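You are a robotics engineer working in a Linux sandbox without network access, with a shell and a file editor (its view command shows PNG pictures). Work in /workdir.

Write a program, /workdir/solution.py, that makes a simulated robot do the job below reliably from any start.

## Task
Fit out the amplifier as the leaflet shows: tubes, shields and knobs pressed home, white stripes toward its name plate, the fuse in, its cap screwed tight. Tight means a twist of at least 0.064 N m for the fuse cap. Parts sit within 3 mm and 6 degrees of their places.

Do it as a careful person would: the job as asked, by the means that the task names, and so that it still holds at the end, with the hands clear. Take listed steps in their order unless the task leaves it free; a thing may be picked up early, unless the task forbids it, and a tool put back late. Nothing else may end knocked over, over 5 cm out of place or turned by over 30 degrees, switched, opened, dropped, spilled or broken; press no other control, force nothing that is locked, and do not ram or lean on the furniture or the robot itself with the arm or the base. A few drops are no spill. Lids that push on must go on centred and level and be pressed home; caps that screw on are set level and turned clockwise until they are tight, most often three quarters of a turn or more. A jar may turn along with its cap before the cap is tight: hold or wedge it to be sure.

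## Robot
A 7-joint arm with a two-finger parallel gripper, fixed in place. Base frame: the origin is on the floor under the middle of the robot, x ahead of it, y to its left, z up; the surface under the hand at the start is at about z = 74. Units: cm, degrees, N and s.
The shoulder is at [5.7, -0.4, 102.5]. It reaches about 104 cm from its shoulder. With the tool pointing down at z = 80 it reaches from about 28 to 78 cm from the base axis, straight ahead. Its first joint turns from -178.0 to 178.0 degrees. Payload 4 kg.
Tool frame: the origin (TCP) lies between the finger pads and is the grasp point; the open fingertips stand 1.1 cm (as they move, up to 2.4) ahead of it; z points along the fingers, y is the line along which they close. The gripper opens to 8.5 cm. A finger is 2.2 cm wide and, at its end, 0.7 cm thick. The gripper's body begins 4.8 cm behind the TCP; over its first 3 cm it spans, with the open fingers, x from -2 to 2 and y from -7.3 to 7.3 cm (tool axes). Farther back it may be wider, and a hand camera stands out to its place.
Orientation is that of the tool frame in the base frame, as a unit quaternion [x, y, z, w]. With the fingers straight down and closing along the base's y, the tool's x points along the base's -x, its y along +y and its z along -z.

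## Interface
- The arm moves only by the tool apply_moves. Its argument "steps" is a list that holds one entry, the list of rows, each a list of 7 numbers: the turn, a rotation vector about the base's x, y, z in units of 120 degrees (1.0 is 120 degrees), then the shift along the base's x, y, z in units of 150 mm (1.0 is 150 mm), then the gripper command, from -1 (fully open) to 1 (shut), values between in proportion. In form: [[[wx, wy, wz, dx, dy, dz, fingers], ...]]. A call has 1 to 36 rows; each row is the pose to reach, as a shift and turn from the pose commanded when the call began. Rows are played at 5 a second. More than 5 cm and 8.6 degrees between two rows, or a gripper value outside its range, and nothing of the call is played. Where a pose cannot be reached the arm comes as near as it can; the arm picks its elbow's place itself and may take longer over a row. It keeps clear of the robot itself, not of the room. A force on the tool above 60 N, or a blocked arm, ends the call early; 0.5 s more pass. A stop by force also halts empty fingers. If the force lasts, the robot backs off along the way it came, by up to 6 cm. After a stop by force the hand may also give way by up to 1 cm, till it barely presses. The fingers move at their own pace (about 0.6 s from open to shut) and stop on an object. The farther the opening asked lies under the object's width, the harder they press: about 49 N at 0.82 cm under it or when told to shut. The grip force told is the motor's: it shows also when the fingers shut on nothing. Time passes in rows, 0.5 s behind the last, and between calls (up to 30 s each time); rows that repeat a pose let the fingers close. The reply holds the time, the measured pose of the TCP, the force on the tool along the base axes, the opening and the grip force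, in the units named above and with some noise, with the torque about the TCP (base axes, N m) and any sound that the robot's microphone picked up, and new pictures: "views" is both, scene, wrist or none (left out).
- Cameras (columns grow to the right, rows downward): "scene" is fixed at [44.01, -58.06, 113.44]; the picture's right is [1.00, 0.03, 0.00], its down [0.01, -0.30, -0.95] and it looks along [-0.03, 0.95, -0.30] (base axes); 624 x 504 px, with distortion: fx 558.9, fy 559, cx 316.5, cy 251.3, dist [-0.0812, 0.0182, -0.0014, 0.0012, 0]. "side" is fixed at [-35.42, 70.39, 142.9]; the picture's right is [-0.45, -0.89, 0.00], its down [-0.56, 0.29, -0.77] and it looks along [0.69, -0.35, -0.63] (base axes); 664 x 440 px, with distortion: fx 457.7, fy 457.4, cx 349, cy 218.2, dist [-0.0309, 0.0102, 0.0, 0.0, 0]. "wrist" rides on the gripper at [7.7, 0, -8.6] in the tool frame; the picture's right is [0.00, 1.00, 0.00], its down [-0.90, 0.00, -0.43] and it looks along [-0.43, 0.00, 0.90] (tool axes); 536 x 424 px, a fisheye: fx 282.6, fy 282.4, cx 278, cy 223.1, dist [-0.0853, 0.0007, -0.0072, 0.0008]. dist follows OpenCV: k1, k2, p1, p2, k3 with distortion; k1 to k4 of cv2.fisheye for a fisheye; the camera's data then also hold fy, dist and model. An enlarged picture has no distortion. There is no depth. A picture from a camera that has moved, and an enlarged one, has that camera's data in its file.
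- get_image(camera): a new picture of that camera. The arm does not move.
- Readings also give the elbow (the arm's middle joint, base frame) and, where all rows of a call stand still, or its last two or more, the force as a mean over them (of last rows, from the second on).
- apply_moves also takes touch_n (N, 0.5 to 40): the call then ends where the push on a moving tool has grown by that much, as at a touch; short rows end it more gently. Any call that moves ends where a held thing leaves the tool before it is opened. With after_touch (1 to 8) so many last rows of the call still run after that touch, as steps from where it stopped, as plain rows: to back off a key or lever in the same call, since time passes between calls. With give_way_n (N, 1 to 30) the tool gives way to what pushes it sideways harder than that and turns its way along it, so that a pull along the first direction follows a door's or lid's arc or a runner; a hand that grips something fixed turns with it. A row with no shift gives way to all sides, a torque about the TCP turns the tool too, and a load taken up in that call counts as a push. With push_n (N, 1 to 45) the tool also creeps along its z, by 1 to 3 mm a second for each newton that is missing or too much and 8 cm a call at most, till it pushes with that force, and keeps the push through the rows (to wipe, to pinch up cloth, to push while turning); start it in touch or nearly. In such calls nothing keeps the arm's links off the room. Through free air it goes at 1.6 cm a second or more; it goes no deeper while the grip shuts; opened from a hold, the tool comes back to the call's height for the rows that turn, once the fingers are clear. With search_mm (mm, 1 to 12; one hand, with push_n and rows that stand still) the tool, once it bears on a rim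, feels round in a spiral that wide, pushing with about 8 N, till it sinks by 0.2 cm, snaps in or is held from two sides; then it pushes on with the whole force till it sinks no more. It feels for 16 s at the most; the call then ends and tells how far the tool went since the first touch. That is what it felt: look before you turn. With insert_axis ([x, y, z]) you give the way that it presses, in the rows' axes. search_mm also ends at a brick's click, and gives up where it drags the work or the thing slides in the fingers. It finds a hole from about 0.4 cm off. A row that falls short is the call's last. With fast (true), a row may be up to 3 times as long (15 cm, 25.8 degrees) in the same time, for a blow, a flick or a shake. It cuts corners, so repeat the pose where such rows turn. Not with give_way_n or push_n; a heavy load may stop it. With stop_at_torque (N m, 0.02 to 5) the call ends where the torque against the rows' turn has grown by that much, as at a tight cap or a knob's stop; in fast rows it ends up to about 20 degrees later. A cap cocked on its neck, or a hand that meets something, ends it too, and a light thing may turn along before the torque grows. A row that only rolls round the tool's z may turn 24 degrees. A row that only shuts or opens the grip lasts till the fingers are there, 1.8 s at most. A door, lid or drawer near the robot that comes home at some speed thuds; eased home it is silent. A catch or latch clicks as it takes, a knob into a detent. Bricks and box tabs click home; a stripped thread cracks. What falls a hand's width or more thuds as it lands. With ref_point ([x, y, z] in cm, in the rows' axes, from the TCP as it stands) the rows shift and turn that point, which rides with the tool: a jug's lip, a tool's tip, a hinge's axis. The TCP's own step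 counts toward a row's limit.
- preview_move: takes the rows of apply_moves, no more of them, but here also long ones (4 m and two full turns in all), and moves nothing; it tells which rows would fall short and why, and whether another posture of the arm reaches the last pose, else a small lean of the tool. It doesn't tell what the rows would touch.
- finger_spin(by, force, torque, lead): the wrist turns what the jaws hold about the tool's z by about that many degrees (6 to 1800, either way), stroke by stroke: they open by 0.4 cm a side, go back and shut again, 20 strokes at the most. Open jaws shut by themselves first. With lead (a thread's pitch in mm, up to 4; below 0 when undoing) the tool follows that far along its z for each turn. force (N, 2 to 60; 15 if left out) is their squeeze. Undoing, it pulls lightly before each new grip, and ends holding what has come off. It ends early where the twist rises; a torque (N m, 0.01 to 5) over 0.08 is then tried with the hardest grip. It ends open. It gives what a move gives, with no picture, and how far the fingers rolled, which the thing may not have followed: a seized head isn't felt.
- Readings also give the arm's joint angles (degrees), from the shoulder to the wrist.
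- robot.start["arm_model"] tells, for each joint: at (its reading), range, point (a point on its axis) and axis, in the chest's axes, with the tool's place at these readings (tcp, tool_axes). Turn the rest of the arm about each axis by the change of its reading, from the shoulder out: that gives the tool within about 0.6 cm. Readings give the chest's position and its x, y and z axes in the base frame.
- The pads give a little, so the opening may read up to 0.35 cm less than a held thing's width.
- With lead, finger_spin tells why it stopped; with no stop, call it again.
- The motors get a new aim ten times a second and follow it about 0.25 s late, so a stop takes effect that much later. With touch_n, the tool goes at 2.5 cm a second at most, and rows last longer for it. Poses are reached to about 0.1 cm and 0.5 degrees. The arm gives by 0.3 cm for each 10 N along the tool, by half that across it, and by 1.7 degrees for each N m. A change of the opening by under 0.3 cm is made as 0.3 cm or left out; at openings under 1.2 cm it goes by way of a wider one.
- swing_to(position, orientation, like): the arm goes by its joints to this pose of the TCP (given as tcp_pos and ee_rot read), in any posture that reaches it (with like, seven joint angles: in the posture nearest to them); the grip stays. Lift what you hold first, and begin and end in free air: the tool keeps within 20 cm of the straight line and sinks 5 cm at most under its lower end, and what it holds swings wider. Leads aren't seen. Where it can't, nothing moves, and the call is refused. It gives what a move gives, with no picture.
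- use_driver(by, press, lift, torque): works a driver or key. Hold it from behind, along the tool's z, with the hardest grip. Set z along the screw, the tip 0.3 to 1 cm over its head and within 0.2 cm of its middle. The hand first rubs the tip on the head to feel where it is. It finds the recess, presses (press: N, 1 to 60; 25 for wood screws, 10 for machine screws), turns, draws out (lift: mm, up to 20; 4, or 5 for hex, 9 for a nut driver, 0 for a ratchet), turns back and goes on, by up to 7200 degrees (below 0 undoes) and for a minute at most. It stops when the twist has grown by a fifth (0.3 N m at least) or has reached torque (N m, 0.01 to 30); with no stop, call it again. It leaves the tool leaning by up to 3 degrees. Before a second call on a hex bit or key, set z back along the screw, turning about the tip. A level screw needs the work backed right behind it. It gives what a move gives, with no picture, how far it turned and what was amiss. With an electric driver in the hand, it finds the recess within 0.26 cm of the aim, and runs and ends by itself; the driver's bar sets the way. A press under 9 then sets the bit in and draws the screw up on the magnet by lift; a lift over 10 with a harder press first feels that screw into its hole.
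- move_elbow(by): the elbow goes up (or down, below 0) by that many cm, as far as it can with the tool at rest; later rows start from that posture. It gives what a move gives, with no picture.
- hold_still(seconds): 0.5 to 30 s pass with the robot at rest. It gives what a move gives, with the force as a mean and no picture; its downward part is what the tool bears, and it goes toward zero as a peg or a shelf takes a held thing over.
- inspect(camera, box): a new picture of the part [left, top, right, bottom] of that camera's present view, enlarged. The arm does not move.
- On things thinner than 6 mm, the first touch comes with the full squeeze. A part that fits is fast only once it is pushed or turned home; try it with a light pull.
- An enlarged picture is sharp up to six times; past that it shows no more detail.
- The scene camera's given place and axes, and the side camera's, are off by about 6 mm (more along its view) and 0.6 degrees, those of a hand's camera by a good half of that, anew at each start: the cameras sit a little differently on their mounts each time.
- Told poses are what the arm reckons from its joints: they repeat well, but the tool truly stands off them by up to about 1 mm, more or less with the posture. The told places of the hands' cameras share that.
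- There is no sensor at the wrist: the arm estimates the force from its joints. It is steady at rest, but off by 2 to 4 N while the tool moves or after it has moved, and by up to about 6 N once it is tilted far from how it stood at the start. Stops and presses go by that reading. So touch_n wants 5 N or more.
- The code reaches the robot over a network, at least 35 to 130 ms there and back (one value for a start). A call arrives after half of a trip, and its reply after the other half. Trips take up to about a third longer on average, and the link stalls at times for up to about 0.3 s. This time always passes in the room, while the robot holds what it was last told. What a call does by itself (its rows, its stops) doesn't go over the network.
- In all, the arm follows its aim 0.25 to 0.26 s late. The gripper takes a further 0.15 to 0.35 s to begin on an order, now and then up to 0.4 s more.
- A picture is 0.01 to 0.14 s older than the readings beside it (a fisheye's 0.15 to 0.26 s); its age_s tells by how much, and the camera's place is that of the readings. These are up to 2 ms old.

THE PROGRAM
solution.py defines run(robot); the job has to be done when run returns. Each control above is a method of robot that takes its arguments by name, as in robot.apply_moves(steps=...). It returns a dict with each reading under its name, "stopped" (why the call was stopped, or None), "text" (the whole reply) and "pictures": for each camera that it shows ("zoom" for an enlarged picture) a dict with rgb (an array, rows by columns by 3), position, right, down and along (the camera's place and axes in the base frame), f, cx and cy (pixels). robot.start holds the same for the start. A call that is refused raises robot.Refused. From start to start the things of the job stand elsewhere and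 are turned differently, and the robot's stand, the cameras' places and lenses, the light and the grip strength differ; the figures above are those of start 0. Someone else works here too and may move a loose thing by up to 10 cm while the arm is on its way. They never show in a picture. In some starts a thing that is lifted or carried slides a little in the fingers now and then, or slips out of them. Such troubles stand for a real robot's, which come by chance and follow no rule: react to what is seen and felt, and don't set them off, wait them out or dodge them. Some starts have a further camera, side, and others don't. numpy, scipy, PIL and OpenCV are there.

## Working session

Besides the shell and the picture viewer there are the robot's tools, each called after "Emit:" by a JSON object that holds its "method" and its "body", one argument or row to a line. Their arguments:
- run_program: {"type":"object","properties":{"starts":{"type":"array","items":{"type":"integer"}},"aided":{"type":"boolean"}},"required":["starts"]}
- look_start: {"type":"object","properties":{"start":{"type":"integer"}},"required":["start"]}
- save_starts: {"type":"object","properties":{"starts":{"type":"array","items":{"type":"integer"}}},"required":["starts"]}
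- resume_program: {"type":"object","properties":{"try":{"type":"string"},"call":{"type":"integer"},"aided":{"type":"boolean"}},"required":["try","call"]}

Start 0 reads:
t: 0.0
tcp_pos: [44.01, 6.76, 106.62]
ee_rot: [0.0, 1.0, 0.0, 0.0]
wrist_force: [0.0, 0.0, 0.0]
ft_torque: [0.0, 0.0, 0.0]
finger_gap: 8.51
grasp_force: 0.1
joint angles: [-38.2, 23.4, -69.9, 89.4, 22.1, 82.7, 147.0]
elbow: [18.1, -10.8, 141.31]
chest position: [0.01, -0.01, 102.5]
chest axes: [[1.0, 0.0, 0.0], [0.0, 1.0, 0.0], [0.0, 0.0, 1.0]]
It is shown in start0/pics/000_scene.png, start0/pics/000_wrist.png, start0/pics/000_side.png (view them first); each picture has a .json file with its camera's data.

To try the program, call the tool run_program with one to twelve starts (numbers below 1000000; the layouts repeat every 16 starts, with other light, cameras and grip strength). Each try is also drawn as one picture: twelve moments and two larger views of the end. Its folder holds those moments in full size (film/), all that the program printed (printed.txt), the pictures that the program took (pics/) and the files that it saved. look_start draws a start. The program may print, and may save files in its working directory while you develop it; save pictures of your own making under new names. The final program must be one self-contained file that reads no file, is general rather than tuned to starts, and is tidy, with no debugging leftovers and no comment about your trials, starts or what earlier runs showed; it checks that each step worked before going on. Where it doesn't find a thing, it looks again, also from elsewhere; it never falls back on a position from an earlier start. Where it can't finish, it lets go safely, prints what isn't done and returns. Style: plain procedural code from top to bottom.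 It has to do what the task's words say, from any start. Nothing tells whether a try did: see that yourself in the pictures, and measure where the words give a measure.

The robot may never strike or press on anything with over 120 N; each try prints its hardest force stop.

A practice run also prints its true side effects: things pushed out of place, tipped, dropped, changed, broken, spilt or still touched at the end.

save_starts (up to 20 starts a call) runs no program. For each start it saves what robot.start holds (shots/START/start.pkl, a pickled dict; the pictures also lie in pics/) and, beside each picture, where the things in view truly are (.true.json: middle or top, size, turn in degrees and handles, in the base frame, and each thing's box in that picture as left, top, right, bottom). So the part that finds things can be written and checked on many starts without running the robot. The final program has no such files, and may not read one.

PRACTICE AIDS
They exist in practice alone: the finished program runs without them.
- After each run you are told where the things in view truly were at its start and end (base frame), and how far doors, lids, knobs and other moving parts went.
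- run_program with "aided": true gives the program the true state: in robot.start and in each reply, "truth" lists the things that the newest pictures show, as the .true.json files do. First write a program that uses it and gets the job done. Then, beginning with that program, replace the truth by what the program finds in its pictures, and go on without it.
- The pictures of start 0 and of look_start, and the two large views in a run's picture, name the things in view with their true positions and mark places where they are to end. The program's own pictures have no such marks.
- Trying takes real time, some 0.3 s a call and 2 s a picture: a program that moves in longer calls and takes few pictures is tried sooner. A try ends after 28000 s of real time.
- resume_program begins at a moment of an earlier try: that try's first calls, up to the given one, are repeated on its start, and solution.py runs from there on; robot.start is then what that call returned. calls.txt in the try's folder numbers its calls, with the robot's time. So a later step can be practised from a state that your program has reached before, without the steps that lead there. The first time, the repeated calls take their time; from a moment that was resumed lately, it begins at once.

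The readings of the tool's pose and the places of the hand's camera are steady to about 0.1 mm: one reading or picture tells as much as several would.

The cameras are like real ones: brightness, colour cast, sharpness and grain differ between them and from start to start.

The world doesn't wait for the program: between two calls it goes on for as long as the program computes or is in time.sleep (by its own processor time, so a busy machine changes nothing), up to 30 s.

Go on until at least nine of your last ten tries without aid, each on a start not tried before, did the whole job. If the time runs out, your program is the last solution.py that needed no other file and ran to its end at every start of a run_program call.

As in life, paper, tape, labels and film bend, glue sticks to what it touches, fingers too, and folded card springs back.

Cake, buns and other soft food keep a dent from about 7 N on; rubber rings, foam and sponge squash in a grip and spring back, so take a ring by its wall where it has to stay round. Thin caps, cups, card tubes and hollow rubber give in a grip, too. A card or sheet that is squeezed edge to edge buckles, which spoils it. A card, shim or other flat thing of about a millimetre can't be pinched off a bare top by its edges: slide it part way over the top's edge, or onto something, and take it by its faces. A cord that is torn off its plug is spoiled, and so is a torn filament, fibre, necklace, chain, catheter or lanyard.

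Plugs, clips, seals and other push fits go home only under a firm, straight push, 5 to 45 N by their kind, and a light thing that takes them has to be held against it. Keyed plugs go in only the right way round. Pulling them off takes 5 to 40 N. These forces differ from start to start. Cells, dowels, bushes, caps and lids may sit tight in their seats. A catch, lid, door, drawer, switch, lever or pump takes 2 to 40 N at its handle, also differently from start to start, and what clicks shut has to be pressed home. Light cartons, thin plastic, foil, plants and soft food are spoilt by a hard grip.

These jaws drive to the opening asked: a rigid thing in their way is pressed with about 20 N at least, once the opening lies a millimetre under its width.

```bash
cd /workdir; ls -laR . | head -50; for f in start0/pics/*.json; do echo $f; cat $f; echo; done; nproc; free -g; python3 -V; pip list 2>/dev/null
```

```text
.:
total 16
drwxr-xr-x  4 agent agent 4096 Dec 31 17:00 .
drwxr-xr-x 22 root  root  4096 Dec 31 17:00 ..
drwxr-xr-x  2 agent agent 4096 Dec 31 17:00 pics
drwxr-xr-x  3 agent agent 4096 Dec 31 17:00 start0

./pics:
total 8
drwxr-xr-x 2 agent agent 4096 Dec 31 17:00 .
drwxr-xr-x 4 agent agent 4096 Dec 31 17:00 ..

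./start0:
total 12
drwxr-xr-x 3 agent agent 4096 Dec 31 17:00 .
drwxr-xr-x 4 agent agent 4096 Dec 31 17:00 ..
drwxr-xr-x 2 agent agent 4096 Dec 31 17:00 pics

./start0/pics:
total 1256
drwxr-xr-x 2 agent agent   4096 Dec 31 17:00 .
drwxr-xr-x 3 agent agent   4096 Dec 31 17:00 ..
-rw-r--r-- 1 agent agent    275 Jan  1  1970 000_scene.json
-rw-r--r-- 1 agent agent 482732 Jan  1  1970 000_scene.png
-rw-r--r-- 1 agent agent    268 Jan  1  1970 000_side.json
-rw-r--r-- 1 agent agent 457470 Jan  1  1970 000_side.png
-rw-r--r-- 1 agent agent    267 Jan  1  1970 000_wrist.json
-rw-r--r-- 1 agent agent 321264 Jan  1  1970 000_wrist.png
start0/pics/000_scene.json
{"position": [44.01, -58.06, 113.44], "right": [0.9996, 0.0276, 0.0], "down": [0.0084, -0.3026, -0.9531], "along": [-0.0263, 0.9527, -0.3027], "f": 558.9, "cx": 316.5, "cy": 251.3, "fy": 559.0, "dist": [-0.0812, 0.0182, -0.0014, 0.0012, 0], "model": "radial", "age_s": 0.137}
start0/pics/000_side.json
{"position": [-35.42, 70.39, 142.9], "right": [-0.4507, -0.8927, 0.0], "down": [-0.5649, 0.2852, -0.7743], "along": [0.6912, -0.349, -0.6328], "f": 457.7, "cx": 349.0, "cy": 218.2, "fy": 457.4, "dist": [-0.0309, 0.0102, 0.0, 0.0, 0], "model": "radial", "age_s": 0.133}
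start0/pics/000_wrist.json
{"position": [36.37, 6.7, 115.25], "right": [0.0003, 1.0, 0.0016], "down": [0.9023, -0.001, 0.4309], "along": [0.4309, 0.0012, -0.9023], "f": 282.6, "cx": 278.0, "cy": 223.1, "fy": 282.4, "dist": [-0.0853, 0.0007, -0.0072, 0.0008], "model": "fisheye", "age_s": 0.232}
2
               total        used        free      shared  buff/cache   available
Mem:               3           0           3           0           0           3
Swap:              0           0           0
Python 3.13.15
```

View /workdir/start0/pics/000_scene.png

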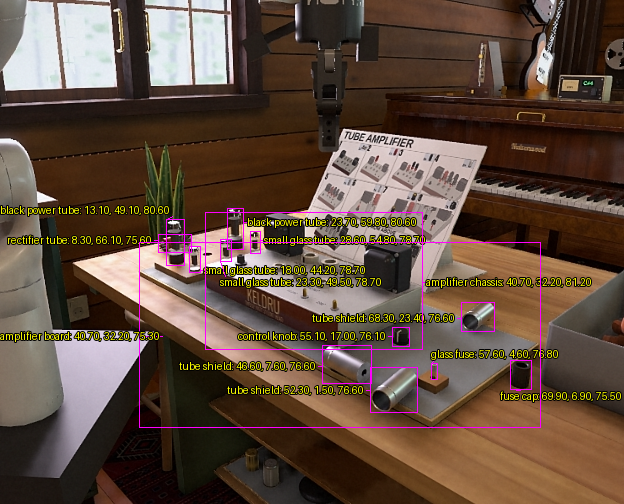

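View /workdir/start0/pics/000_wrist.png

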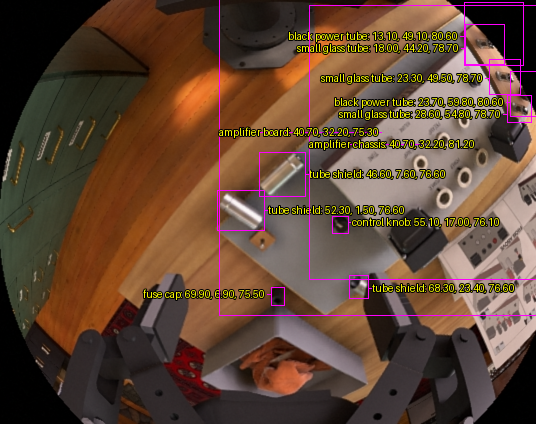

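View /workdir/start0/pics/000_side.png

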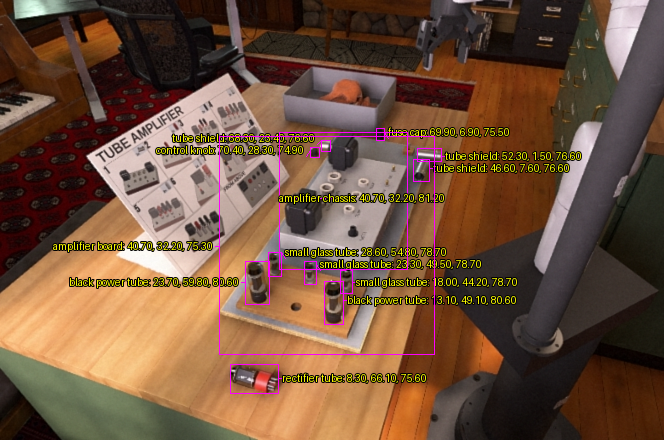

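Emit:
{"method": "save_starts", "body": {
  "starts": [0,1,2,3,4,5,6,7,8,9,10,11,12,13,14,15]
}}

```text
shots/0: start.pkl, pics/000_scene.true.json, pics/000_wrist.true.json, pics/000_side.true.json
shots/1: start.pkl, pics/000_scene.true.json, pics/000_wrist.true.json, pics/000_side.true.json
shots/2: start.pkl, pics/000_scene.true.json, pics/000_wrist.true.json, pics/000_side.true.json
shots/3: start.pkl, pics/000_scene.true.json, pics/000_wrist.true.json, pics/000_side.true.json
shots/4: start.pkl, pics/000_scene.true.json, pics/000_wrist.true.json, pics/000_side.true.json
shots/5: start.pkl, pics/000_scene.true.json, pics/000_wrist.true.json, pics/000_side.true.json
shots/6: start.pkl, pics/000_scene.true.json, pics/000_wrist.true.json, pics/000_side.true.json
shots/7: start.pkl, pics/000_scene.true.json, pics/000_wrist.true.json, pics/000_side.true.json
shots/8: start.pkl, pics/000_scene.true.json, pics/000_wrist.true.json, pics/000_side.true.json
shots/9: start.pkl, pics/000_scene.true.json, pics/000_wrist.true.json, pics/000_side.true.json
shots/10: start.pkl, pics/000_scene.true.json, pics/000_wrist.true.json, pics/000_side.true.json
shots/11: start.pkl, pics/000_scene.true.json, pics/000_wrist.true.json, pics/000_side.true.json
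shots/12: start.pkl, pics/000_scene.true.json, pics/000_wrist.true.json, pics/000_side.true.json
shots/13: start.pkl, pics/000_scene.true.json, pics/000_wrist.true.json, pics/000_side.true.json
shots/14: start.pkl, pics/000_scene.true.json, pics/000_wrist.true.json, pics/000_side.true.json
shots/15: start.pkl, pics/000_scene.true.json, pics/000_wrist.true.json, pics/000_side.true.json
```

```bash
cd /workdir; python3 -c "
import numpy, scipy, cv2, PIL
print(numpy.__version__, scipy.__version__, cv2.__version__, PIL.__version__)
"; python3 -c "import matplotlib" ; ls -R shots | head -30; which gcc g++ cc
```

```text
2.3.5 1.16.1 4.12.0 12.3.0
shots:
0
1
10
11
12
13
14
15
2
3
4
5
6
7
8
9

shots/0:
pics
start.pkl

shots/0/pics:
000_scene.json
000_scene.png
000_scene.true.json
000_side.json
000_side.png
000_side.true.json
000_wrist.jsonTraceback (most recent call last):
  File "<string>", line 1, in <module>
    import matplotlib
ModuleNotFoundError: No module named 'matplotlib'
which: no gcc in (/usr/local/sbin:/usr/local/bin:/usr/sbin:/usr/bin:/sbin:/bin)
which: no g++ in (/usr/local/sbin:/usr/local/bin:/usr/sbin:/usr/bin:/sbin:/bin)
which: no cc in (/usr/local/sbin:/usr/local/bin:/usr/sbin:/usr/bin:/sbin:/bin)
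```

```bash
cd /workdir; cat shots/0/pics/000_scene.true.json; echo; cat shots/0/pics/000_side.true.json; echo; python3 -c "
import pickle
d=pickle.load(open('shots/0/start.pkl','rb'))
for k,v in d.items():
    if k=='pictures':
        for c,p in v.items(): print(c,{a:(b if a!='rgb' else b.shape) for a,b in p.items()})
    else: print(k,v)
"
```

```text
{"time_s": 0.0, "things": [{"name": "glass fuse", "centre": [57.6, 4.6, 76.8], "size": [0.6, 0.6, 3.2], "yaw": -45.0, "tilt": 0, "foot_top_z": [75.2, 78.4], "box": [431, 363, 437, 379]}, {"name": "rectifier tube", "centre": [8.3, 66.1, 75.6], "size": [3.2, 3.1, 8.1], "yaw": 136.0, "tilt": 90, "foot_top_z": [73.4, 77.8], "box": [158, 234, 191, 252]}, {"name": "black power tube", "centre": [13.1, 49.1, 80.6], "size": [3.2, 3.1, 9.9], "yaw": -45.0, "tilt": 0, "foot_top_z": [75.6, 85.5], "box": [166, 219, 184, 265]}, {"name": "black power tube", "centre": [23.7, 59.8, 80.6], "size": [3.2, 3.1, 9.9], "yaw": -45.0, "tilt": 0, "foot_top_z": [75.6, 85.5], "box": [227, 208, 243, 249]}, {"name": "small glass tube", "centre": [18.0, 44.2, 78.7], "size": [2.1, 2.0, 5.6], "yaw": -45.0, "tilt": 0, "foot_top_z": [75.9, 81.5], "box": [189, 246, 200, 272]}, {"name": "tube shield", "centre": [46.6, 7.6, 76.6], "size": [2.9, 2.9, 6.4], "yaw": -136.0, "tilt": 90, "foot_top_z": [74.9, 78.4], "box": [322, 345, 371, 383]}, {"name": "small glass tube", "centre": [23.3, 49.5, 78.7], "size": [2.1, 2.0, 5.6], "yaw": -45.0, "tilt": 0, "foot_top_z": [75.9, 81.5], "box": [220, 239, 231, 261]}, {"name": "tube shield", "centre": [52.3, 1.5, 76.6], "size": [2.9, 2.9, 6.4], "yaw": -40.0, "tilt": 89, "foot_top_z": [74.8, 78.4], "box": [370, 367, 417, 412]}, {"name": "small glass tube", "centre": [28.6, 54.8, 78.7], "size": [2.1, 2.0, 5.6], "yaw": -45.0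, "tilt": 0, "foot_top_z": [75.9, 81.5], "box": [250, 231, 260, 253]}, {"name": "tube shield", "centre": [68.3, 23.4, 76.6], "size": [2.9, 2.9, 6.4], "yaw": 139.0, "tilt": 91, "foot_top_z": [74.8, 78.4], "box": [461, 302, 494, 331]}, {"name": "control knob", "centre": [55.1, 17.0, 76.1], "size": [2.5, 2.5, 1.9], "yaw": -36.0, "tilt": 0, "foot_top_z": [75.2, 77.1], "box": [392, 327, 409, 346]}, {"name": "control knob", "centre": [70.4, 28.3, 74.9], "size": [2.5, 2.5, 1.9], "yaw": 139.0, "tilt": 0, "foot_top_z": [74.0, 75.9]}, {"name": "fuse cap", "centre": [69.9, 6.9, 75.5], "size": [2.3, 2.3, 3.0], "yaw": -49.0, "tilt": 180, "foot_top_z": [74.0, 77.0], "box": [510, 360, 531, 389]}, {"name": "amplifier chassis", "centre": [40.7, 32.2, 81.2], "size": [34.0, 20.0, 12.0], "yaw": -45.0, "tilt": 0, "foot_top_z": [75.2, 87.2], "box": [205, 212, 422, 349]}, {"name": "amplifier board", "centre": [40.7, 32.2, 75.3], "size": [72.0, 28.0, 2.6], "yaw": -45.0, "tilt": 0, "foot_top_z": [74.0, 76.6], "box": [139, 242, 540, 427]}]}
{"time_s": 0.0, "things": [{"name": "glass fuse", "centre": [57.6, 4.6, 76.8], "size": [0.6, 0.6, 3.2], "yaw": -45.0, "tilt": 0, "foot_top_z": [75.2, 78.4]}, {"name": "rectifier tube", "centre": [8.3, 66.1, 75.6], "size": [3.2, 3.1, 8.1], "yaw": 136.0, "tilt": 90, "foot_top_z": [73.4, 77.8], "box": [230, 364, 278, 393]}, {"name": "black power tube", "centre": [13.1, 49.1, 80.6], "size": [3.2, 3.1, 9.9], "yaw": -45.0, "tilt": 0, "foot_top_z": [75.6, 85.5], "box": [324, 281, 343, 324]}, {"name": "black power tube", "centre": [23.7, 59.8, 80.6], "size": [3.2, 3.1, 9.9], "yaw": -45.0, "tilt": 0, "foot_top_z": [75.6, 85.5], "box": [245, 261, 269, 304]}, {"name": "small glass tube", "centre": [18.0, 44.2, 78.7], "size": [2.1, 2.0, 5.6], "yaw": -45.0, "tilt": 0, "foot_top_z":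 [75.9, 81.5], "box": [340, 270, 352, 293]}, {"name": "tube shield", "centre": [46.6, 7.6, 76.6], "size": [2.9, 2.9, 6.4], "yaw": -136.0, "tilt": 90, "foot_top_z": [74.9, 78.4], "box": [413, 159, 429, 181]}, {"name": "small glass tube", "centre": [23.3, 49.5, 78.7], "size": [2.1, 2.0, 5.6], "yaw": -45.0, "tilt": 0, "foot_top_z": [75.9, 81.5], "box": [304, 261, 316, 284]}, {"name": "tube shield", "centre": [52.3, 1.5, 76.6], "size": [2.9, 2.9, 6.4], "yaw": -40.0, "tilt": 89, "foot_top_z": [74.8, 78.4], "box": [417, 148, 441, 161]}, {"name": "small glass tube", "centre": [28.6, 54.8, 78.7], "size": [2.1, 2.0, 5.6], "yaw": -45.0, "tilt": 0, "foot_top_z": [75.9, 81.5], "box": [268, 252, 281, 276]}, {"name": "tube shield", "centre": [68.3, 23.4, 76.6], "size": [2.9, 2.9, 6.4], "yaw": 139.0, "tilt": 91, "foot_top_z": [74.8, 78.4], "box": [321, 140, 330, 151]}, {"name": "control knob", "centre": [55.1, 17.0, 76.1], "size": [2.5, 2.5, 1.9], "yaw": -36.0, "tilt": 0, "foot_top_z": [75.2, 77.1]}, {"name": "control knob", "centre": [70.4, 28.3, 74.9], "size": [2.5, 2.5, 1.9], "yaw": 139.0, "tilt": 0, "foot_top_z": [74.0, 75.9], "box": [310, 147, 319, 157]}, {"name": "fuse cap", "centre": [69.9, 6.9, 75.5], "size": [2.3, 2.3, 3.0], "yaw": -49.0, "tilt": 180, "foot_top_z": [74.0, 77.0], "box": [376, 128, 384, 140]}, {"name": "amplifier chassis", "centre": [40.7, 32.2, 81.2], "size": [34.0, 20.0, 12.0], "yaw": -45.0, "tilt": 0, "foot_top_z": [75.2, 87.2], "box": [279, 132, 407, 269]}, {"name": "amplifier board", "centre": [40.7, 32.2, 75.3], "size": [72.0, 28.0, 2.6], "yaw": -45.0, "tilt": 0, "foot_top_z": [74.0, 76.6], "box": [219, 136, 434, 354]}]}
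stopped None
text t: 0.0
tcp_pos: [44.01, 6.76, 106.62]
ee_rot: [0.0, 1.0, 0.0, 0.0]
wrist_force: [0.0, 0.0, 0.0]
ft_torque: [0.0, 0.0, 0.0]
finger_gap: 8.51
grasp_force: 0.1
joint angles: [-38.2, 23.4, -69.9, 89.4, 22.1, 82.7, 147.0]
elbow: [18.1, -10.8, 141.31]
chest position: [0.01, -0.01, 102.5]
chest axes: [[1.0, 0.0, 0.0], [0.0, 1.0, 0.0], [0.0, 0.0, 1.0]]
t 0.0
tcp_pos [44.01, 6.76, 106.62]
ee_rot [0.0, 1.0, 0.0, 0.0]
wrist_force [0.0, 0.0, 0.0]
ft_torque [0.0, 0.0, 0.0]
finger_gap 8.51
grasp_force 0.1
joint angles [-38.2, 23.4, -69.9, 89.4, 22.1, 82.7, 147.0]
elbow [18.1, -10.8, 141.31]
chest position [0.01, -0.01, 102.5]
chest axes [[1.0, 0.0, 0.0], [0.0, 1.0, 0.0], [0.0, 0.0, 1.0]]
scene {'position': array([ 44.01, -58.06, 113.44]), 'right': array([0.9996, 0.0276, 0.    ]), 'down': array([ 0.0084, -0.3026, -0.9531]), 'along': array([-0.0263,  0.9527, -0.3027]), 'f': 558.9, 'cx': 316.5, 'cy': 251.3, 'fy': 559.0, 'dist': array([-0.0812,  0.0182, -0.0014,  0.0012,  0.    ]), 'model': 'radial', 'age_s': 0.137, 'rgb': (504, 624, 3)}
wrist {'position': array([ 36.37,   6.7 , 115.25]), 'right': array([3.0e-04, 1.0e+00, 1.6e-03]), 'down': array([ 0.9023, -0.001 ,  0.4309]), 'along': array([ 0.4309,  0.0012, -0.9023]), 'f': 282.6, 'cx': 278.0, 'cy': 223.1, 'fy': 282.4, 'dist': array([-0.0853,  0.0007, -0.0072,  0.0008]), 'model': 'fisheye', 'age_s': 0.232, 'rgb': (424, 536, 3)}
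side {'position': array([-35.42,  70.39, 142.9 ]), 'right': array([-0.4507, -0.8927,  0.    ]), 'down': array([-0.5649,  0.2852, -0.7743]), 'along': array([ 0.6912, -0.349 , -0.6328]), 'f': 457.7, 'cx': 349.0, 'cy': 218.2, 'fy': 457.4, 'dist': array([-0.0309,  0.0102,  0.    ,  0.    ,  0.    ]), 'model': 'radial', 'age_s': 0.133, 'rgb': (440, 664, 3)}
arm_model {'at': [-38.24, 23.44, -69.9, 89.39, 22.13, 82.65, 147.02], 'range': [[-175.0, 175.0], [-126.0, 126.0], [-175.0, 175.0], [2.0, 145.0], [-175.0, 175.0], [-117.0, 117.0], [-175.0, 175.0]], 'point': [[6.0, 0.0, -12.84], [5.67, -0.42, 0.0], [11.85, -6.1, 19.3], [18.12, -10.77, 38.84], [35.17, 0.99, 36.43], [43.98, 6.73, 35.09], [43.98, 6.75, 18.34]], 'axis': [[0.0, 0.0, 1.0], [0.6189, 0.7855, 0.0], [-0.3125, 0.2462, -0.9175], [-0.4641, 0.8032, 0.3736], [-0.8321, -0.5399, 0.1269], [-0.5443, 0.8389, -0.0001], [-0.0008, -0.0005, 1.0]], 'slides': [False, False, False, False, False, False, False], 'tcp': [43.99, 6.76, 4.14], 'tool_axes': [[-1.0, 0.0002, -0.0008], [0.0002, 1.0, 0.0005], [0.0008, 0.0005, -1.0]]}
```

```bash
cd /workdir; mkdir -p tmp; python3 -c "
import cv2, numpy as np
for cam in ['scene','side','wrist']:
  for g in range(4):
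    ims=[cv2.imread(f'shots/{i}/pics/000_{cam}.png') for i in range(4*g,4*g+4)]
    im=np.vstack([np.hstack(ims[:2]),np.hstack(ims[2:])])
    cv2.imwrite(f'tmp/m_{cam}_{g}.png',im)
"
```

```text
(no output)
```

View /workdir/tmp/m_scene_0.png

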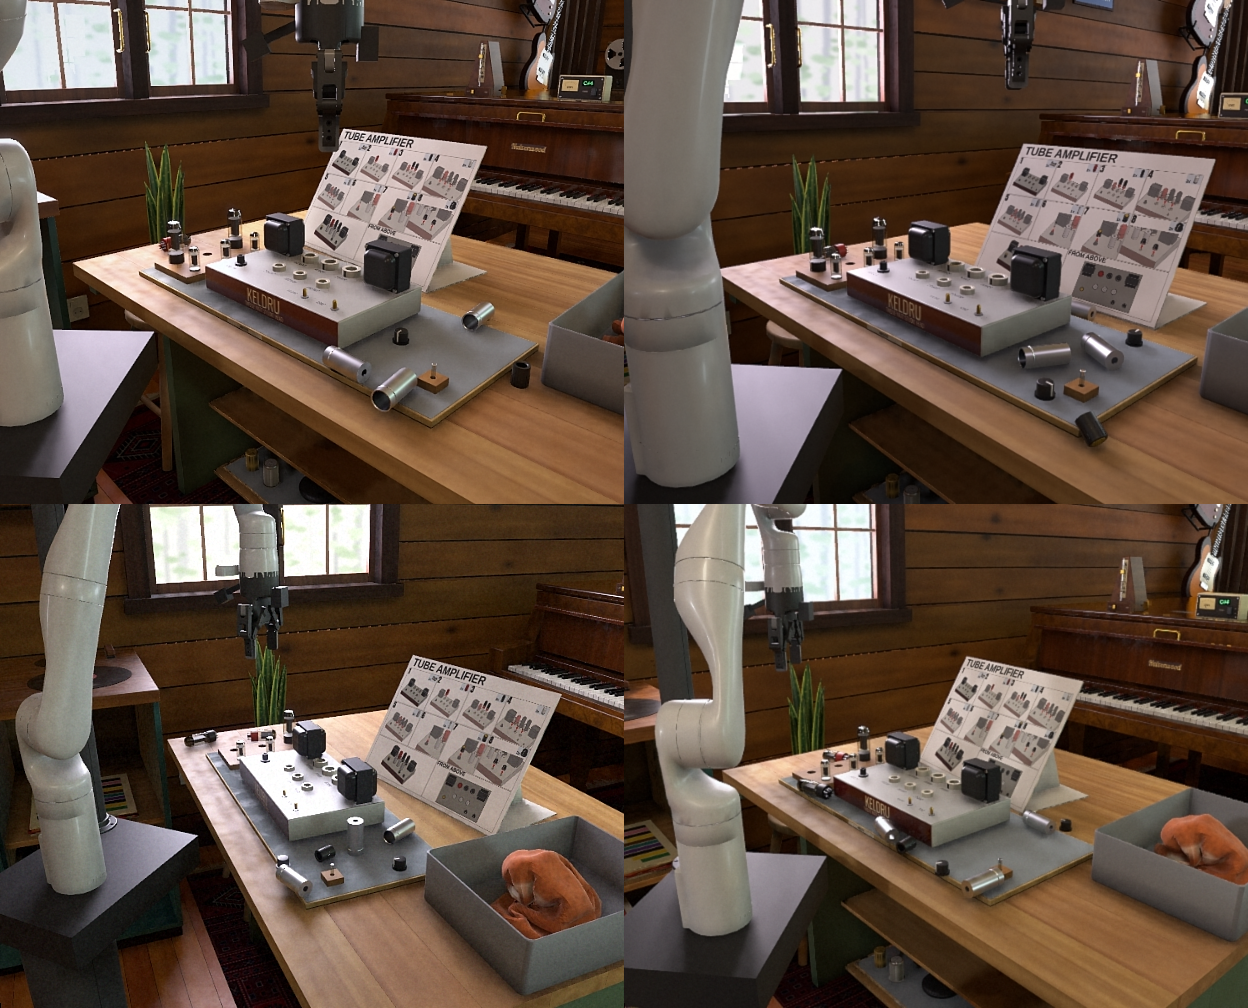

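View /workdir/tmp/m_side_0.png

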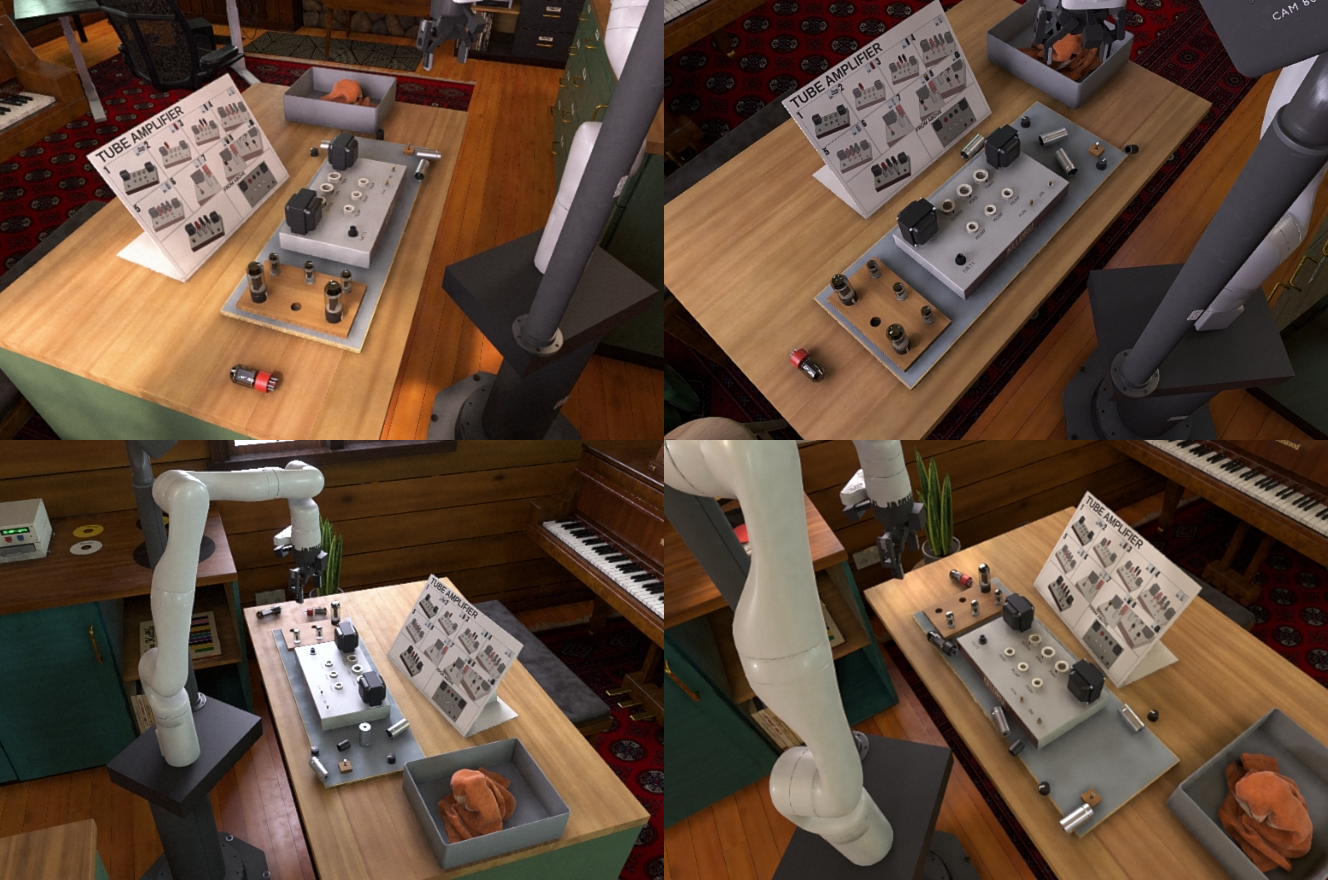

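```bash
cd /workdir; cat > tmp/lay.py <<'E'
import json, numpy as np, pickle
for i in range(16):
    th={}
    L=[]
    for c in ['scene','side','wrist']:
        for t in json.load(open(f'shots/{i}/pics/000_{c}.true.json'))['things']:
            k=(t['name'],tuple(t['centre']))
            th[k]=t
    d=pickle.load(open(f'shots/{i}/start.pkl','rb'))
    b=[t for t in th.values() if t['name']=='amplifier chassis'][0]
    print('== start',i,'tcp',d['tcp_pos'],'chassis',b['centre'],b['yaw'],b['size'], 'sh',d['arm_model']['point'][1], d['chest position'])
    a=np.radians(b['yaw']);R=np.array([[np.cos(a),np.sin(a)],[-np.sin(a),np.cos(a)]])
    for t in sorted(th.values(),key=lambda t:t['name']):
        p=R@(np.array(t['centre'][:2])-b['centre'][:2])
        if t['name']=='amplifier chassis': continue
        print('  %-18s (%6.1f %6.1f) z %5.1f yaw %4.0f tilt %3d  r=%.0f'%(t['name'],p[0],p[1],t['centre'][2]-b['foot_top_z'][0],(t['yaw']-b['yaw']+180)%360-180,t['tilt'],np.hypot(*t['centre'][:2])), t['size'] if i<1 or 'board' in t['name'] else '')
E
python3 tmp/lay.py
```

```text
== start 0 tcp [44.01, 6.76, 106.62] chassis [40.7, 32.2, 81.2] -45.0 [34.0, 20.0, 12.0] sh [5.67, -0.42, 0.0] [0.01, -0.01, 102.5]
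  amplifier board    (   0.0    0.0) z   0.1 yaw    0 tilt   0  r=52 [72.0, 28.0, 2.6]
  black power tube   ( -31.5   -7.6) z   5.4 yaw    0 tilt   0  r=51 [3.2, 3.1, 9.9]
  black power tube   ( -31.5    7.5) z   5.4 yaw    0 tilt   0  r=64 [3.2, 3.1, 9.9]
  control knob       (  20.9   -0.6) z   0.9 yaw    9 tilt   0  r=58 [2.5, 2.5, 1.9]
  control knob       (  23.8   18.2) z  -0.3 yaw -176 tilt   0  r=76 [2.5, 2.5, 1.9]
  fuse cap           (  38.5    2.8) z   0.3 yaw   -4 tilt 180  r=70 [2.3, 2.3, 3.0]
  glass fuse         (  31.5   -7.6) z   1.6 yaw    0 tilt   0  r=58 [0.6, 0.6, 3.2]
  rectifier tube     ( -46.9    1.1) z   0.4 yaw -179 tilt  90  r=67 [3.2, 3.1, 8.1]
  small glass tube   ( -24.5   -7.6) z   3.5 yaw    0 tilt   0  r=48 [2.1, 2.0, 5.6]
  small glass tube   ( -24.5   -0.1) z   3.5 yaw    0 tilt   0  r=55 [2.1, 2.0, 5.6]
  small glass tube   ( -24.5    7.4) z   3.5 yaw    0 tilt   0  r=62 [2.1, 2.0, 5.6]
  tube shield        (  21.6  -13.2) z   1.4 yaw  -91 tilt  90  r=47 [2.9, 2.9, 6.4]
  tube shield        (  29.9  -13.5) z   1.4 yaw    5 tilt  89  r=52 [2.9, 2.9, 6.4]
  tube shield        (  25.7   13.3) z   1.4 yaw -176 tilt  91  r=72 [2.9, 2.9, 6.4]
== start 1 tcp [38.47, 25.22, 111.93] chassis [30.0, 42.8, 81.2] -45.0 [34.0, 20.0, 12.0] sh [6.31, -0.44, 0.0] [0.02, 0.0, 102.48]
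  amplifier board    (   0.0    0.0) z   0.1 yaw    0 tilt   0  r=52 [72.0, 28.0, 2.6]
  black power tube   ( -31.5   -7.4) z   5.4 yaw    0 tilt   0  r=60 
  black power tube   ( -31.5    7.6) z   5.4 yaw    0 tilt   0  r=72 
  control knob       (  28.8  -11.0) z   0.9 yaw   86 tilt   0  r=45 
  control knob       (  27.6   11.0) z   0.9 yaw -176 tilt   0  r=65 
  fuse cap           (  37.3  -13.7) z   0.5 yaw    2 tilt 121  r=47 
  glass fuse         (  31.5   -7.5) z   1.6 yaw    0 tilt   0  r=49 
  rectifier tube     ( -45.1    3.5) z   0.4 yaw    3 tilt  90  r=77 
  small glass tube   ( -24.5   -7.5) z   3.5 yaw    0 tilt   0  r=55 
  small glass tube   ( -24.5    0.0) z   3.5 yaw    0 tilt   0  r=61 
  small glass tube   ( -24.5    7.5) z   3.5 yaw    0 tilt   0  r=68 
  tube shield        (  23.4   -4.6) z   1.4 yaw -135 tilt  90  r=49 
  tube shield        (  27.6    2.5) z   1.4 yaw  149 tilt  90  r=57 
  tube shield        (  13.5   15.9) z   0.2 yaw -175 tilt  90  r=68 
== start 2 tcp [22.18, 40.3, 107.68] chassis [30.0, 42.8, 81.2] -45.0 [34.0, 20.0, 12.0] sh [6.5, -0.2, 0.0] [0.01, -0.01, 102.49]
  amplifier board    (   0.0    0.0) z   0.1 yaw    0 tilt   0  r=52 [72.0, 28.0, 2.6]
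  black power tube   ( -46.2  -12.9) z   0.4 yaw   15 tilt  90  r=67 
  black power tube   ( -31.5    7.6) z   5.4 yaw    0 tilt   0  r=72 
  control knob       (  24.2  -13.6) z   0.9 yaw  -48 tilt   0  r=41 
  control knob       (  32.3    4.9) z   0.9 yaw   -6 tilt   0  r=61 
  fuse cap           (  24.7   -5.9) z   1.1 yaw  -90 tilt  90  r=48 
  glass fuse         (  31.5   -7.5) z   1.6 yaw    0 tilt   0  r=49 
  rectifier tube     ( -42.1    3.3) z   0.4 yaw  -16 tilt  90  r=75 
  small glass tube   ( -24.5   -7.5) z   3.5 yaw    0 tilt   0  r=55 
  small glass tube   ( -24.5    0.0) z   3.5 yaw    0 tilt   0  r=61 
  small glass tube   ( -24.5    7.5) z   3.5 yaw    0 tilt   0  r=68 
  tube shield        (  31.0  -14.1) z   1.4 yaw -152 tilt  90  r=43 
  tube shield        (  24.5    0.1) z   3.2 yaw    0 tilt   0  r=54 
  tube shield        (  22.9    9.9) z   1.4 yaw  -65 tilt  90  r=63 
== start 3 tcp [3.62, 45.81, 105.04] chassis [30.0, 42.8, 81.2] -45.0 [34.0, 20.0, 12.0] sh [6.53, 0.05, 0.0] [0.0, -0.0, 102.47]
  amplifier board    (   0.0    0.0) z   0.1 yaw    0 tilt   0  r=52 [72.0, 28.0, 2.6]
  black power tube   ( -20.6  -12.6) z   1.6 yaw  -75 tilt  90  r=49 
  black power tube   ( -31.5    7.6) z   5.4 yaw    0 tilt   0  r=72 
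  control knob       (  24.5  -13.9) z   0.9 yaw  -20 tilt   0  r=41 
  control knob       (  24.8   17.5) z  -0.3 yaw  -75 tilt   0  r=71 
  fuse cap           (  14.2  -13.5) z   1.1 yaw    8 tilt  88  r=38 
  glass fuse         (  31.5   -7.5) z   1.6 yaw    0 tilt   0  r=49 
  rectifier tube     ( -40.9    4.8) z   0.4 yaw  -69 tilt  90  r=75 
  small glass tube   ( -24.5   -7.5) z   3.5 yaw    0 tilt   0  r=55 
  small glass tube   ( -24.5    0.0) z   3.5 yaw    0 tilt   0  r=61 
  small glass tube   ( -24.5    7.5) z   3.5 yaw    0 tilt   0  r=68 
  tube shield        (   7.2  -12.9) z   1.4 yaw   75 tilt  90  r=39 
  tube shield        (  33.1  -12.7) z   1.4 yaw -179 tilt  91  r=46 
  tube shield        (  23.1   11.6) z   1.4 yaw   85 tilt  90  r=65 
== start 4 tcp [32.82, 28.1, 112.33] chassis [30.1, 42.8, 81.2] -45.0 [34.0, 20.0, 12.0] sh [6.39, -0.37, 0.0] [-0.01, -0.01, 102.47]
  amplifier board    (   0.0    0.0) z   0.1 yaw    0 tilt   0  r=52 [72.0, 28.0, 2.6]
  black power tube   ( -46.7   -9.3) z   0.4 yaw -177 tilt  90  r=70 
  black power tube   ( -31.5    7.5) z   5.4 yaw    0 tilt   0  r=72 
  control knob       (  14.6  -16.5) z  -0.1 yaw  157 tilt  99  r=36 
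  control knob       (   8.9   15.6) z  -0.3 yaw -112 tilt   0  r=67 
  fuse cap           (  30.4    2.5) z   1.1 yaw   54 tilt  90  r=58 
  glass fuse         (  31.5   -7.6) z   1.6 yaw    0 tilt   0  r=49 
  rectifier tube     ( -41.9    5.7) z   0.4 yaw  166 tilt  90  r=77 
  small glass tube   ( -24.5   -7.6) z   3.5 yaw    0 tilt   0  r=55 
  small glass tube   ( -24.5   -0.1) z   3.5 yaw    0 tilt   0  r=61 
  small glass tube   ( -24.5    7.4) z   3.5 yaw    0 tilt   0  r=68 
  tube shield        (  25.2   -3.2) z   1.4 yaw    1 tilt  90  r=51 
  tube shield        (  23.3  -13.8) z   1.4 yaw   59 tilt  90  r=40 
  tube shield        (  -2.1   19.4) z   0.2 yaw  -63 tilt  90  r=72 
== start 5 tcp [35.04, 29.76, 107.01] chassis [51.5, 9.0, 81.2] -90.0 [34.0, 20.0, 12.0] sh [6.36, -0.4, 0.0] [0.02, -0.0, 102.49]
  amplifier board    (   0.0    0.0) z   0.1 yaw    0 tilt   0  r=52 [72.0, 28.0, 2.6]
  black power tube   ( -16.6  -13.7) z   1.6 yaw  -74 tilt  90  r=46 
  black power tube   ( -31.5    7.5) z   5.4 yaw    0 tilt   0  r=72 
  control knob       (  38.7   -9.5) z  -0.1 yaw   82 tilt 100  r=51 
  control knob       (  31.0   12.6) z   0.9 yaw  100 tilt   0  r=68 
  fuse cap           (  31.6  -12.0) z   1.1 yaw  -33 tilt  90  r=46 
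  glass fuse         (  31.5   -7.5) z   1.6 yaw    0 tilt   0  r=49 
  rectifier tube     ( -40.6    6.7) z   0.4 yaw  179 tilt  90  r=76 
  small glass tube   ( -24.5   -7.5) z   3.5 yaw    0 tilt   0  r=55 
  small glass tube   ( -24.5    0.0) z   3.5 yaw    0 tilt   0  r=61 
  small glass tube   ( -24.5    7.5) z   3.5 yaw    0 tilt   0  r=68 
  tube shield        (  25.5   -0.2) z   1.4 yaw   36 tilt  90  r=54 
  tube shield        (  24.2  -13.2) z   1.4 yaw -149 tilt  90  r=41 
  tube shield        (  21.3   12.6) z   1.4 yaw  111 tilt  90  r=65 
== start 6 tcp [45.99, 1.19, 105.74] chassis [41.5, -1.0, 81.2] -90.0 [34.0, 20.0, 12.0] sh [5.61, -0.37, 0.0] [0.01, 0.01, 102.48]
  amplifier board    (   0.0    0.0) z   0.1 yaw    0 tilt   0  r=42 [72.0, 28.0, 2.6]
  amplifier leaflet  (  -3.2   31.1) z  12.1 yaw    6 tilt   0  r=73 
  black power tube   ( -20.4  -13.7) z   1.6 yaw  178 tilt  90  r=34 
  black power tube   ( -31.5    7.5) z   5.4 yaw    0 tilt   0  r=58 
  control knob       (  35.6    3.5) z   0.9 yaw -143 tilt   0  r=58 
  control knob       (  19.5   15.5) z  -0.3 yaw   -6 tilt   0  r=61 
  fuse cap           (  20.0    2.8) z   1.1 yaw  105 tilt  90  r=49 
  glass fuse         (  31.5   -7.5) z   1.6 yaw    0 tilt   0  r=47 
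  rectifier tube     ( -45.6    4.7) z   0.4 yaw   -3 tilt  90  r=64 
  small glass tube   ( -24.5   -7.5) z   3.5 yaw    0 tilt   0  r=41 
  small glass tube   ( -24.5    0.0) z   3.5 yaw    0 tilt   0  r=48 
  small glass tube   ( -24.5    7.5) z   3.5 yaw    0 tilt   0  r=54 
  tube shield        (  20.5  -10.7) z   1.4 yaw -129 tilt  90  r=38 
  tube shield        (  33.2  -13.7) z   1.4 yaw -138 tilt  90  r=44 
  tube shield        (  27.8   16.9) z   0.2 yaw   57 tilt  90  r=65 
== start 7 tcp [22.21, -30.36, 110.7] chassis [32.2, -40.7, 81.2] -135.0 [34.0, 20.0, 12.0] sh [5.53, -0.26, 0.0] [0.0, 0.02, 102.47]
  amplifier board    (   0.0    0.0) z   0.1 yaw    0 tilt   0  r=52 [72.0, 28.0, 2.6]
  black power tube   ( -50.0  -13.6) z   0.4 yaw   12 tilt  90  r=58 
  black power tube   ( -31.5    7.5) z   5.4 yaw    0 tilt   0  r=64 
  control knob       (  30.6  -12.9) z   0.9 yaw  173 tilt   0  r=53 
  control knob       (  32.1   18.2) z  -0.3 yaw   21 tilt   0  r=80 
  fuse cap           (  25.1  -17.5) z   0.3 yaw  -86 tilt 180  r=46 
  glass fuse         (  31.5   -7.6) z   1.6 yaw    0 tilt   0  r=58 
  rectifier tube     ( -39.0    8.7) z   0.4 yaw  -24 tilt  90  r=69 
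  small glass tube   ( -24.5   -7.6) z   3.5 yaw    0 tilt   0  r=48 
  small glass tube   ( -24.5   -0.1) z   3.5 yaw    0 tilt   0  r=55 
  small glass tube   ( -24.5    7.4) z   3.5 yaw    0 tilt   0  r=62 
  tube shield        (  12.4  -13.9) z   1.4 yaw  111 tilt  90  r=42 
  tube shield        (  22.3   -2.9) z   1.4 yaw -123 tilt  90  r=56 
  tube shield        (  12.2   13.9) z   1.4 yaw  162 tilt  90  r=68 Traceback (most recent call last):
  File "/workdir/tmp/lay.py", line 10, in <module>
    b=[t for t in th.values() if t['name']=='amplifier chassis'][0]
      ~~~~~~~~~~~~~~~~~~~~~~~~~~~~~~~~~~~~~~~~~~~~~~~~~~~~~~~~~~^^^
IndexError: list index out of range
```

```bash
cd /workdir; cat > tmp/lay.py <<'E'
import json, numpy as np, pickle,os
for i in range(8,16):
    th={}
    L=[]
    for c in ['scene','side','wrist']:
        for t in json.load(open(f'shots/{i}/pics/000_{c}.true.json'))['things']:
            k=(t['name'],tuple(t['centre']))
            th[k]=t
    d=pickle.load(open(f'shots/{i}/start.pkl','rb'))
    b=[t for t in th.values() if t['name'] in('amplifier chassis','amplifier board')]
    if not b: print(i,'none',th.keys()); continue
    b=b[0]
    print('== start',i,'tcp',d['tcp_pos'],b['name'],b['centre'],b['yaw'],b['size'])
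    a=np.radians(b['yaw']);R=np.array([[np.cos(a),np.sin(a)],[-np.sin(a),np.cos(a)]])
    for t in sorted(th.values(),key=lambda t:t['name']):
        p=R@(np.array(t['centre'][:2])-b['centre'][:2])
        if t['name'] in('amplifier chassis','amplifier board'): continue
        if t['tilt']==0 and ('glass' in t['name']): continue
        print('  %-18s (%6.1f %6.1f) z %5.1f yaw %4.0f tilt %3d  r=%.0f'%(t['name'],p[0],p[1],t['centre'][2]-75.2,(t['yaw']-b['yaw']+180)%360-180,t['tilt'],np.hypot(*t['centre'][:2])))
E
python3 tmp/lay.py
```

```text
8 none dict_keys([('rectifier tube', (5.3, 74.4, 75.6)), ('black power tube', (-0.4, 53.8, 76.8)), ('black power tube', (13.1, 70.4, 80.6)), ('small glass tube', (7.4, 54.8, 78.7)), ('tube shield', (33.9, 19.8, 76.6)), ('small glass tube', (12.7, 60.1, 78.7)), ('tube shield', (38.6, 17.8, 76.6)), ('small glass tube', (18.0, 65.4, 78.7)), ('tube shield', (41.0, 59.9, 75.4)), ('control knob', (47.3, 10.4, 76.1)), ('control knob', (58.2, 31.6, 76.1)), ('fuse cap', (39.6, 8.2, 75.1))])
== start 9 tcp [35.63, 29.03, 104.63] amplifier chassis [46.5, -1.0, 81.2] -90.0 [34.0, 20.0, 12.0]
  black power tube   ( -25.7  -12.9) z   1.6 yaw  -87 tilt  90  r=42
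  black power tube   ( -31.5    7.5) z   5.4 yaw    0 tilt   0  r=62
  control knob       (  30.5   -2.7) z   0.9 yaw  -44 tilt   0  r=54
  control knob       (  27.8    7.6) z   0.9 yaw -166 tilt   0  r=61
  fuse cap           (  29.9  -16.8) z   0.3 yaw  -92 tilt 180  r=43
  rectifier tube     ( -39.2    6.6) z   0.4 yaw    4 tilt  90  r=65
  tube shield        (  -4.8  -13.5) z   1.4 yaw   73 tilt  90  r=33
  tube shield        (  21.4   -9.6) z   1.4 yaw  -78 tilt  90  r=43
  tube shield        (   9.1   18.0) z   0.2 yaw  -36 tilt  90  r=65
== start 10 tcp [48.35, 24.83, 103.65] amplifier chassis [40.6, 39.3, 81.2] -45.0 [34.0, 20.0, 12.0]
  amplifier leaflet  (   0.1   31.0) z  12.1 yaw    6 tilt   0  r=88
  black power tube   ( -20.2  -11.4) z   1.6 yaw -178 tilt  90  r=49
  black power tube   ( -31.4    7.5) z   5.4 yaw    0 tilt   0  r=71
  control knob       (  32.2   -4.5) z   0.9 yaw  -93 tilt   0  r=62
  control knob       (  12.8   12.8) z   0.9 yaw   -5 tilt   0  r=71
  fuse cap           (  21.4  -11.7) z   1.2 yaw  176 tilt  90  r=50
  rectifier tube     ( -39.3    6.1) z   0.4 yaw   41 tilt  90  r=73
  tube shield        (  39.2   -7.3) z   0.8 yaw -112 tilt 101  r=64
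  tube shield        (  35.2    1.4) z   1.4 yaw  140 tilt  91  r=68
  tube shield        (  -3.1   17.7) z   0.2 yaw  -50 tilt  90  r=74
11 none dict_keys([('glass fuse', (39.0, -27.5, 76.8)), ('rectifier tube', (46.7, 43.8, 75.6)), ('black power tube', (33.0, 30.8, 76.8)), ('black power tube', (54.0, 35.5, 80.6)), ('small glass tube', (39.0, 28.5, 78.7)), ('tube shield', (32.7, -12.7, 76.6)), ('small glass tube', (46.5, 28.5, 78.7)), ('tube shield', (48.0, -22.1, 76.6)), ('small glass tube', (54.0, 28.5, 78.7)), ('tube shield', (55.7, -17.0, 76.6)), ('control knob', (38.0, -31.4, 76.1)), ('control knob', (65.5, -20.5, 74.9)), ('fuse cap', (48.9, -31.7, 76.3)), ('orange t-shirt', (65.6, -48.5, 77.6)), ('shirt basket', (66.5, -48.8, 78.5))])
== start 12 tcp [47.11, -27.14, 104.46] amplifier chassis [46.5, 9.0, 81.2] -90.0 [34.0, 20.0, 12.0]
  black power tube   ( -27.9  -13.4) z   1.6 yaw  101 tilt  90  r=50
  black power tube   ( -31.5    7.5) z   5.4 yaw    0 tilt   0  r=68
  control knob       (  25.6   -5.5) z   0.9 yaw  -95 tilt   0  r=44
  control knob       (   3.6   16.1) z  -0.3 yaw  -11 tilt   0  r=63
  fuse cap           (  34.6  -13.0) z   1.1 yaw   61 tilt  90  r=42Traceback (most recent call last):
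  File "/workdir/tmp/lay.py", line 18, in <module>
    if t['tilt']==0 and ('glass' in t['name']): continue
       ~^^^^^^^^
KeyError: 'tilt'
```

Emit:
{"method": "look_start", "body": {
  "start": 6
}}

```text
t: 0.0
tcp_pos: [45.99, 1.19, 105.74]
ee_rot: [0.001, 1.0, 0.0, 0.0]
wrist_force: [0.0, 0.0, 0.0]
ft_torque: [0.0, 0.0, 0.0]
finger_gap: 8.52
grasp_force: 0.2
joint angles: [-46.8, 43.5, -95.6, 88.2, 43.5, 95.1, 133.9]
elbow: [24.61, -21.6, 133.39]
chest position: [0.01, 0.01, 102.48]
chest axes: [[1.0, -0.0002, 0.0], [0.0002, 1.0, 0.0], [0.0, 0.0, 1.0]]
pictures: runs/002_start6/pics/000_scene.png, runs/002_start6/pics/000_wrist.png, runs/002_start6/pics/000_side.png
```

```bash
cd /workdir; sed -i "s/range(8,16)/range(12,16)/; s/        if t\['tilt'\]==0 and/        if 'tilt' not in t: print(t); continue\n        if t['tilt']==0 and/" tmp/lay.py; python3 tmp/lay.py
```

```text
== start 12 tcp [47.11, -27.14, 104.46] amplifier chassis [46.5, 9.0, 81.2] -90.0 [34.0, 20.0, 12.0]
  black power tube   ( -27.9  -13.4) z   1.6 yaw  101 tilt  90  r=50
  black power tube   ( -31.5    7.5) z   5.4 yaw    0 tilt   0  r=68
  control knob       (  25.6   -5.5) z   0.9 yaw  -95 tilt   0  r=44
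  control knob       (   3.6   16.1) z  -0.3 yaw  -11 tilt   0  r=63
  fuse cap           (  34.6  -13.0) z   1.1 yaw   61 tilt  90  r=42
{'name': 'orange t-shirt', 'centre': [65.6, -43.5, 77.6], 'corners': [[77.3, -38.7, 75.2], [69.0, -33.6, 74.6], [55.6, -50.6, 74.8], [60.5, -53.6, 74.8]], 'top_z': 85.5, 'own_corners': [[66.0, -51.4, 74.5], [65.2, -44.2, 74.5], [75.4, -38.6, 74.5], [57.9, -49.0, 74.5]], 'lies_open': 0.2, 'neck': [67.9, -35.1, 74.9], 'box': [122, 210, 239, 321]}
  rectifier tube     ( -39.4    3.1) z   0.4 yaw  150 tilt  90  r=69
  shirt basket       (  52.8   20.0) z   3.3 yaw   90 tilt   0  r=80
  tube shield        (  25.7  -13.1) z   1.4 yaw  -93 tilt  90  r=37
  tube shield        (  32.4   -2.1) z   1.4 yaw   71 tilt  90  r=50
  tube shield        (  25.4   17.6) z   0.2 yaw   92 tilt  90  r=66
== start 13 tcp [27.38, 25.84, 113.09] amplifier chassis [40.6, 39.3, 81.2] -45.0 [34.0, 20.0, 12.0]
  black power tube   ( -29.4  -13.4) z   1.6 yaw  -89 tilt  90  r=52
  black power tube   ( -31.4    7.5) z   5.4 yaw    0 tilt   0  r=71
  control knob       (  20.9   -8.8) z   0.9 yaw  114 tilt   0  r=52
  control knob       (   3.5   15.5) z   0.3 yaw   89 tilt  33  r=72
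  fuse cap           (  48.4  -10.5) z   0.0 yaw -179 tilt  90  r=67
  rectifier tube     ( -38.3    7.2) z   0.4 yaw -174 tilt  90  r=74
  tube shield        (  10.1  -13.2) z   1.4 yaw  128 tilt  91  r=45
  tube shield        (  -0.4  -12.8) z   1.4 yaw   90 tilt  90  r=44
  tube shield        (  10.7   18.9) z   0.2 yaw  -89 tilt  90  r=76
14 none dict_keys([('glass fuse', (54.1, 15.2, 76.8)), ('rectifier tube', (11.6, 80.5, 75.6)), ('black power tube', (-4.8, 65.9, 75.6)), ('black power tube', (20.1, 70.4, 80.6)), ('small glass tube', (14.5, 54.8, 78.7)), ('tube shield', (52.9, 10.3, 76.6)), ('small glass tube', (19.8, 60.1, 78.7)), ('tube shield', (56.7, 25.8, 76.6)), ('small glass tube', (25.1, 65.4, 78.7)), ('tube shield', (65.3, 33.2, 76.6)), ('control knob', (36.3, 24.7, 76.1)), ('control knob', (59.2, 40.3, 76.1)), ('fuse cap', (48.0, 25.2, 76.3))])
== start 15 tcp [16.54, 42.9, 107.91] amplifier chassis [30.0, 42.8, 81.2] -45.0 [34.0, 20.0, 12.0]
  black power tube   ( -35.3  -15.1) z   1.3 yaw -157 tilt  76  r=57
  black power tube   ( -31.5    7.6) z   5.4 yaw    0 tilt   0  r=72
  control knob       (  25.9   -7.8) z   0.9 yaw  -16 tilt   0  r=47
  control knob       (  27.9   18.2) z  -0.3 yaw  -76 tilt   0  r=72
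  fuse cap           (  38.0  -11.4) z   0.3 yaw   10 tilt 180  r=49
  rectifier tube     ( -40.8    8.4) z   0.4 yaw  156 tilt  90  r=78
  tube shield        (  17.5  -13.4) z   1.4 yaw  146 tilt  91  r=39
  tube shield        (  24.7  -15.0) z   1.2 yaw  -42 tilt 108  r=40
  tube shield        (  24.3   10.3) z   1.4 yaw  -98 tilt  90  r=64
```

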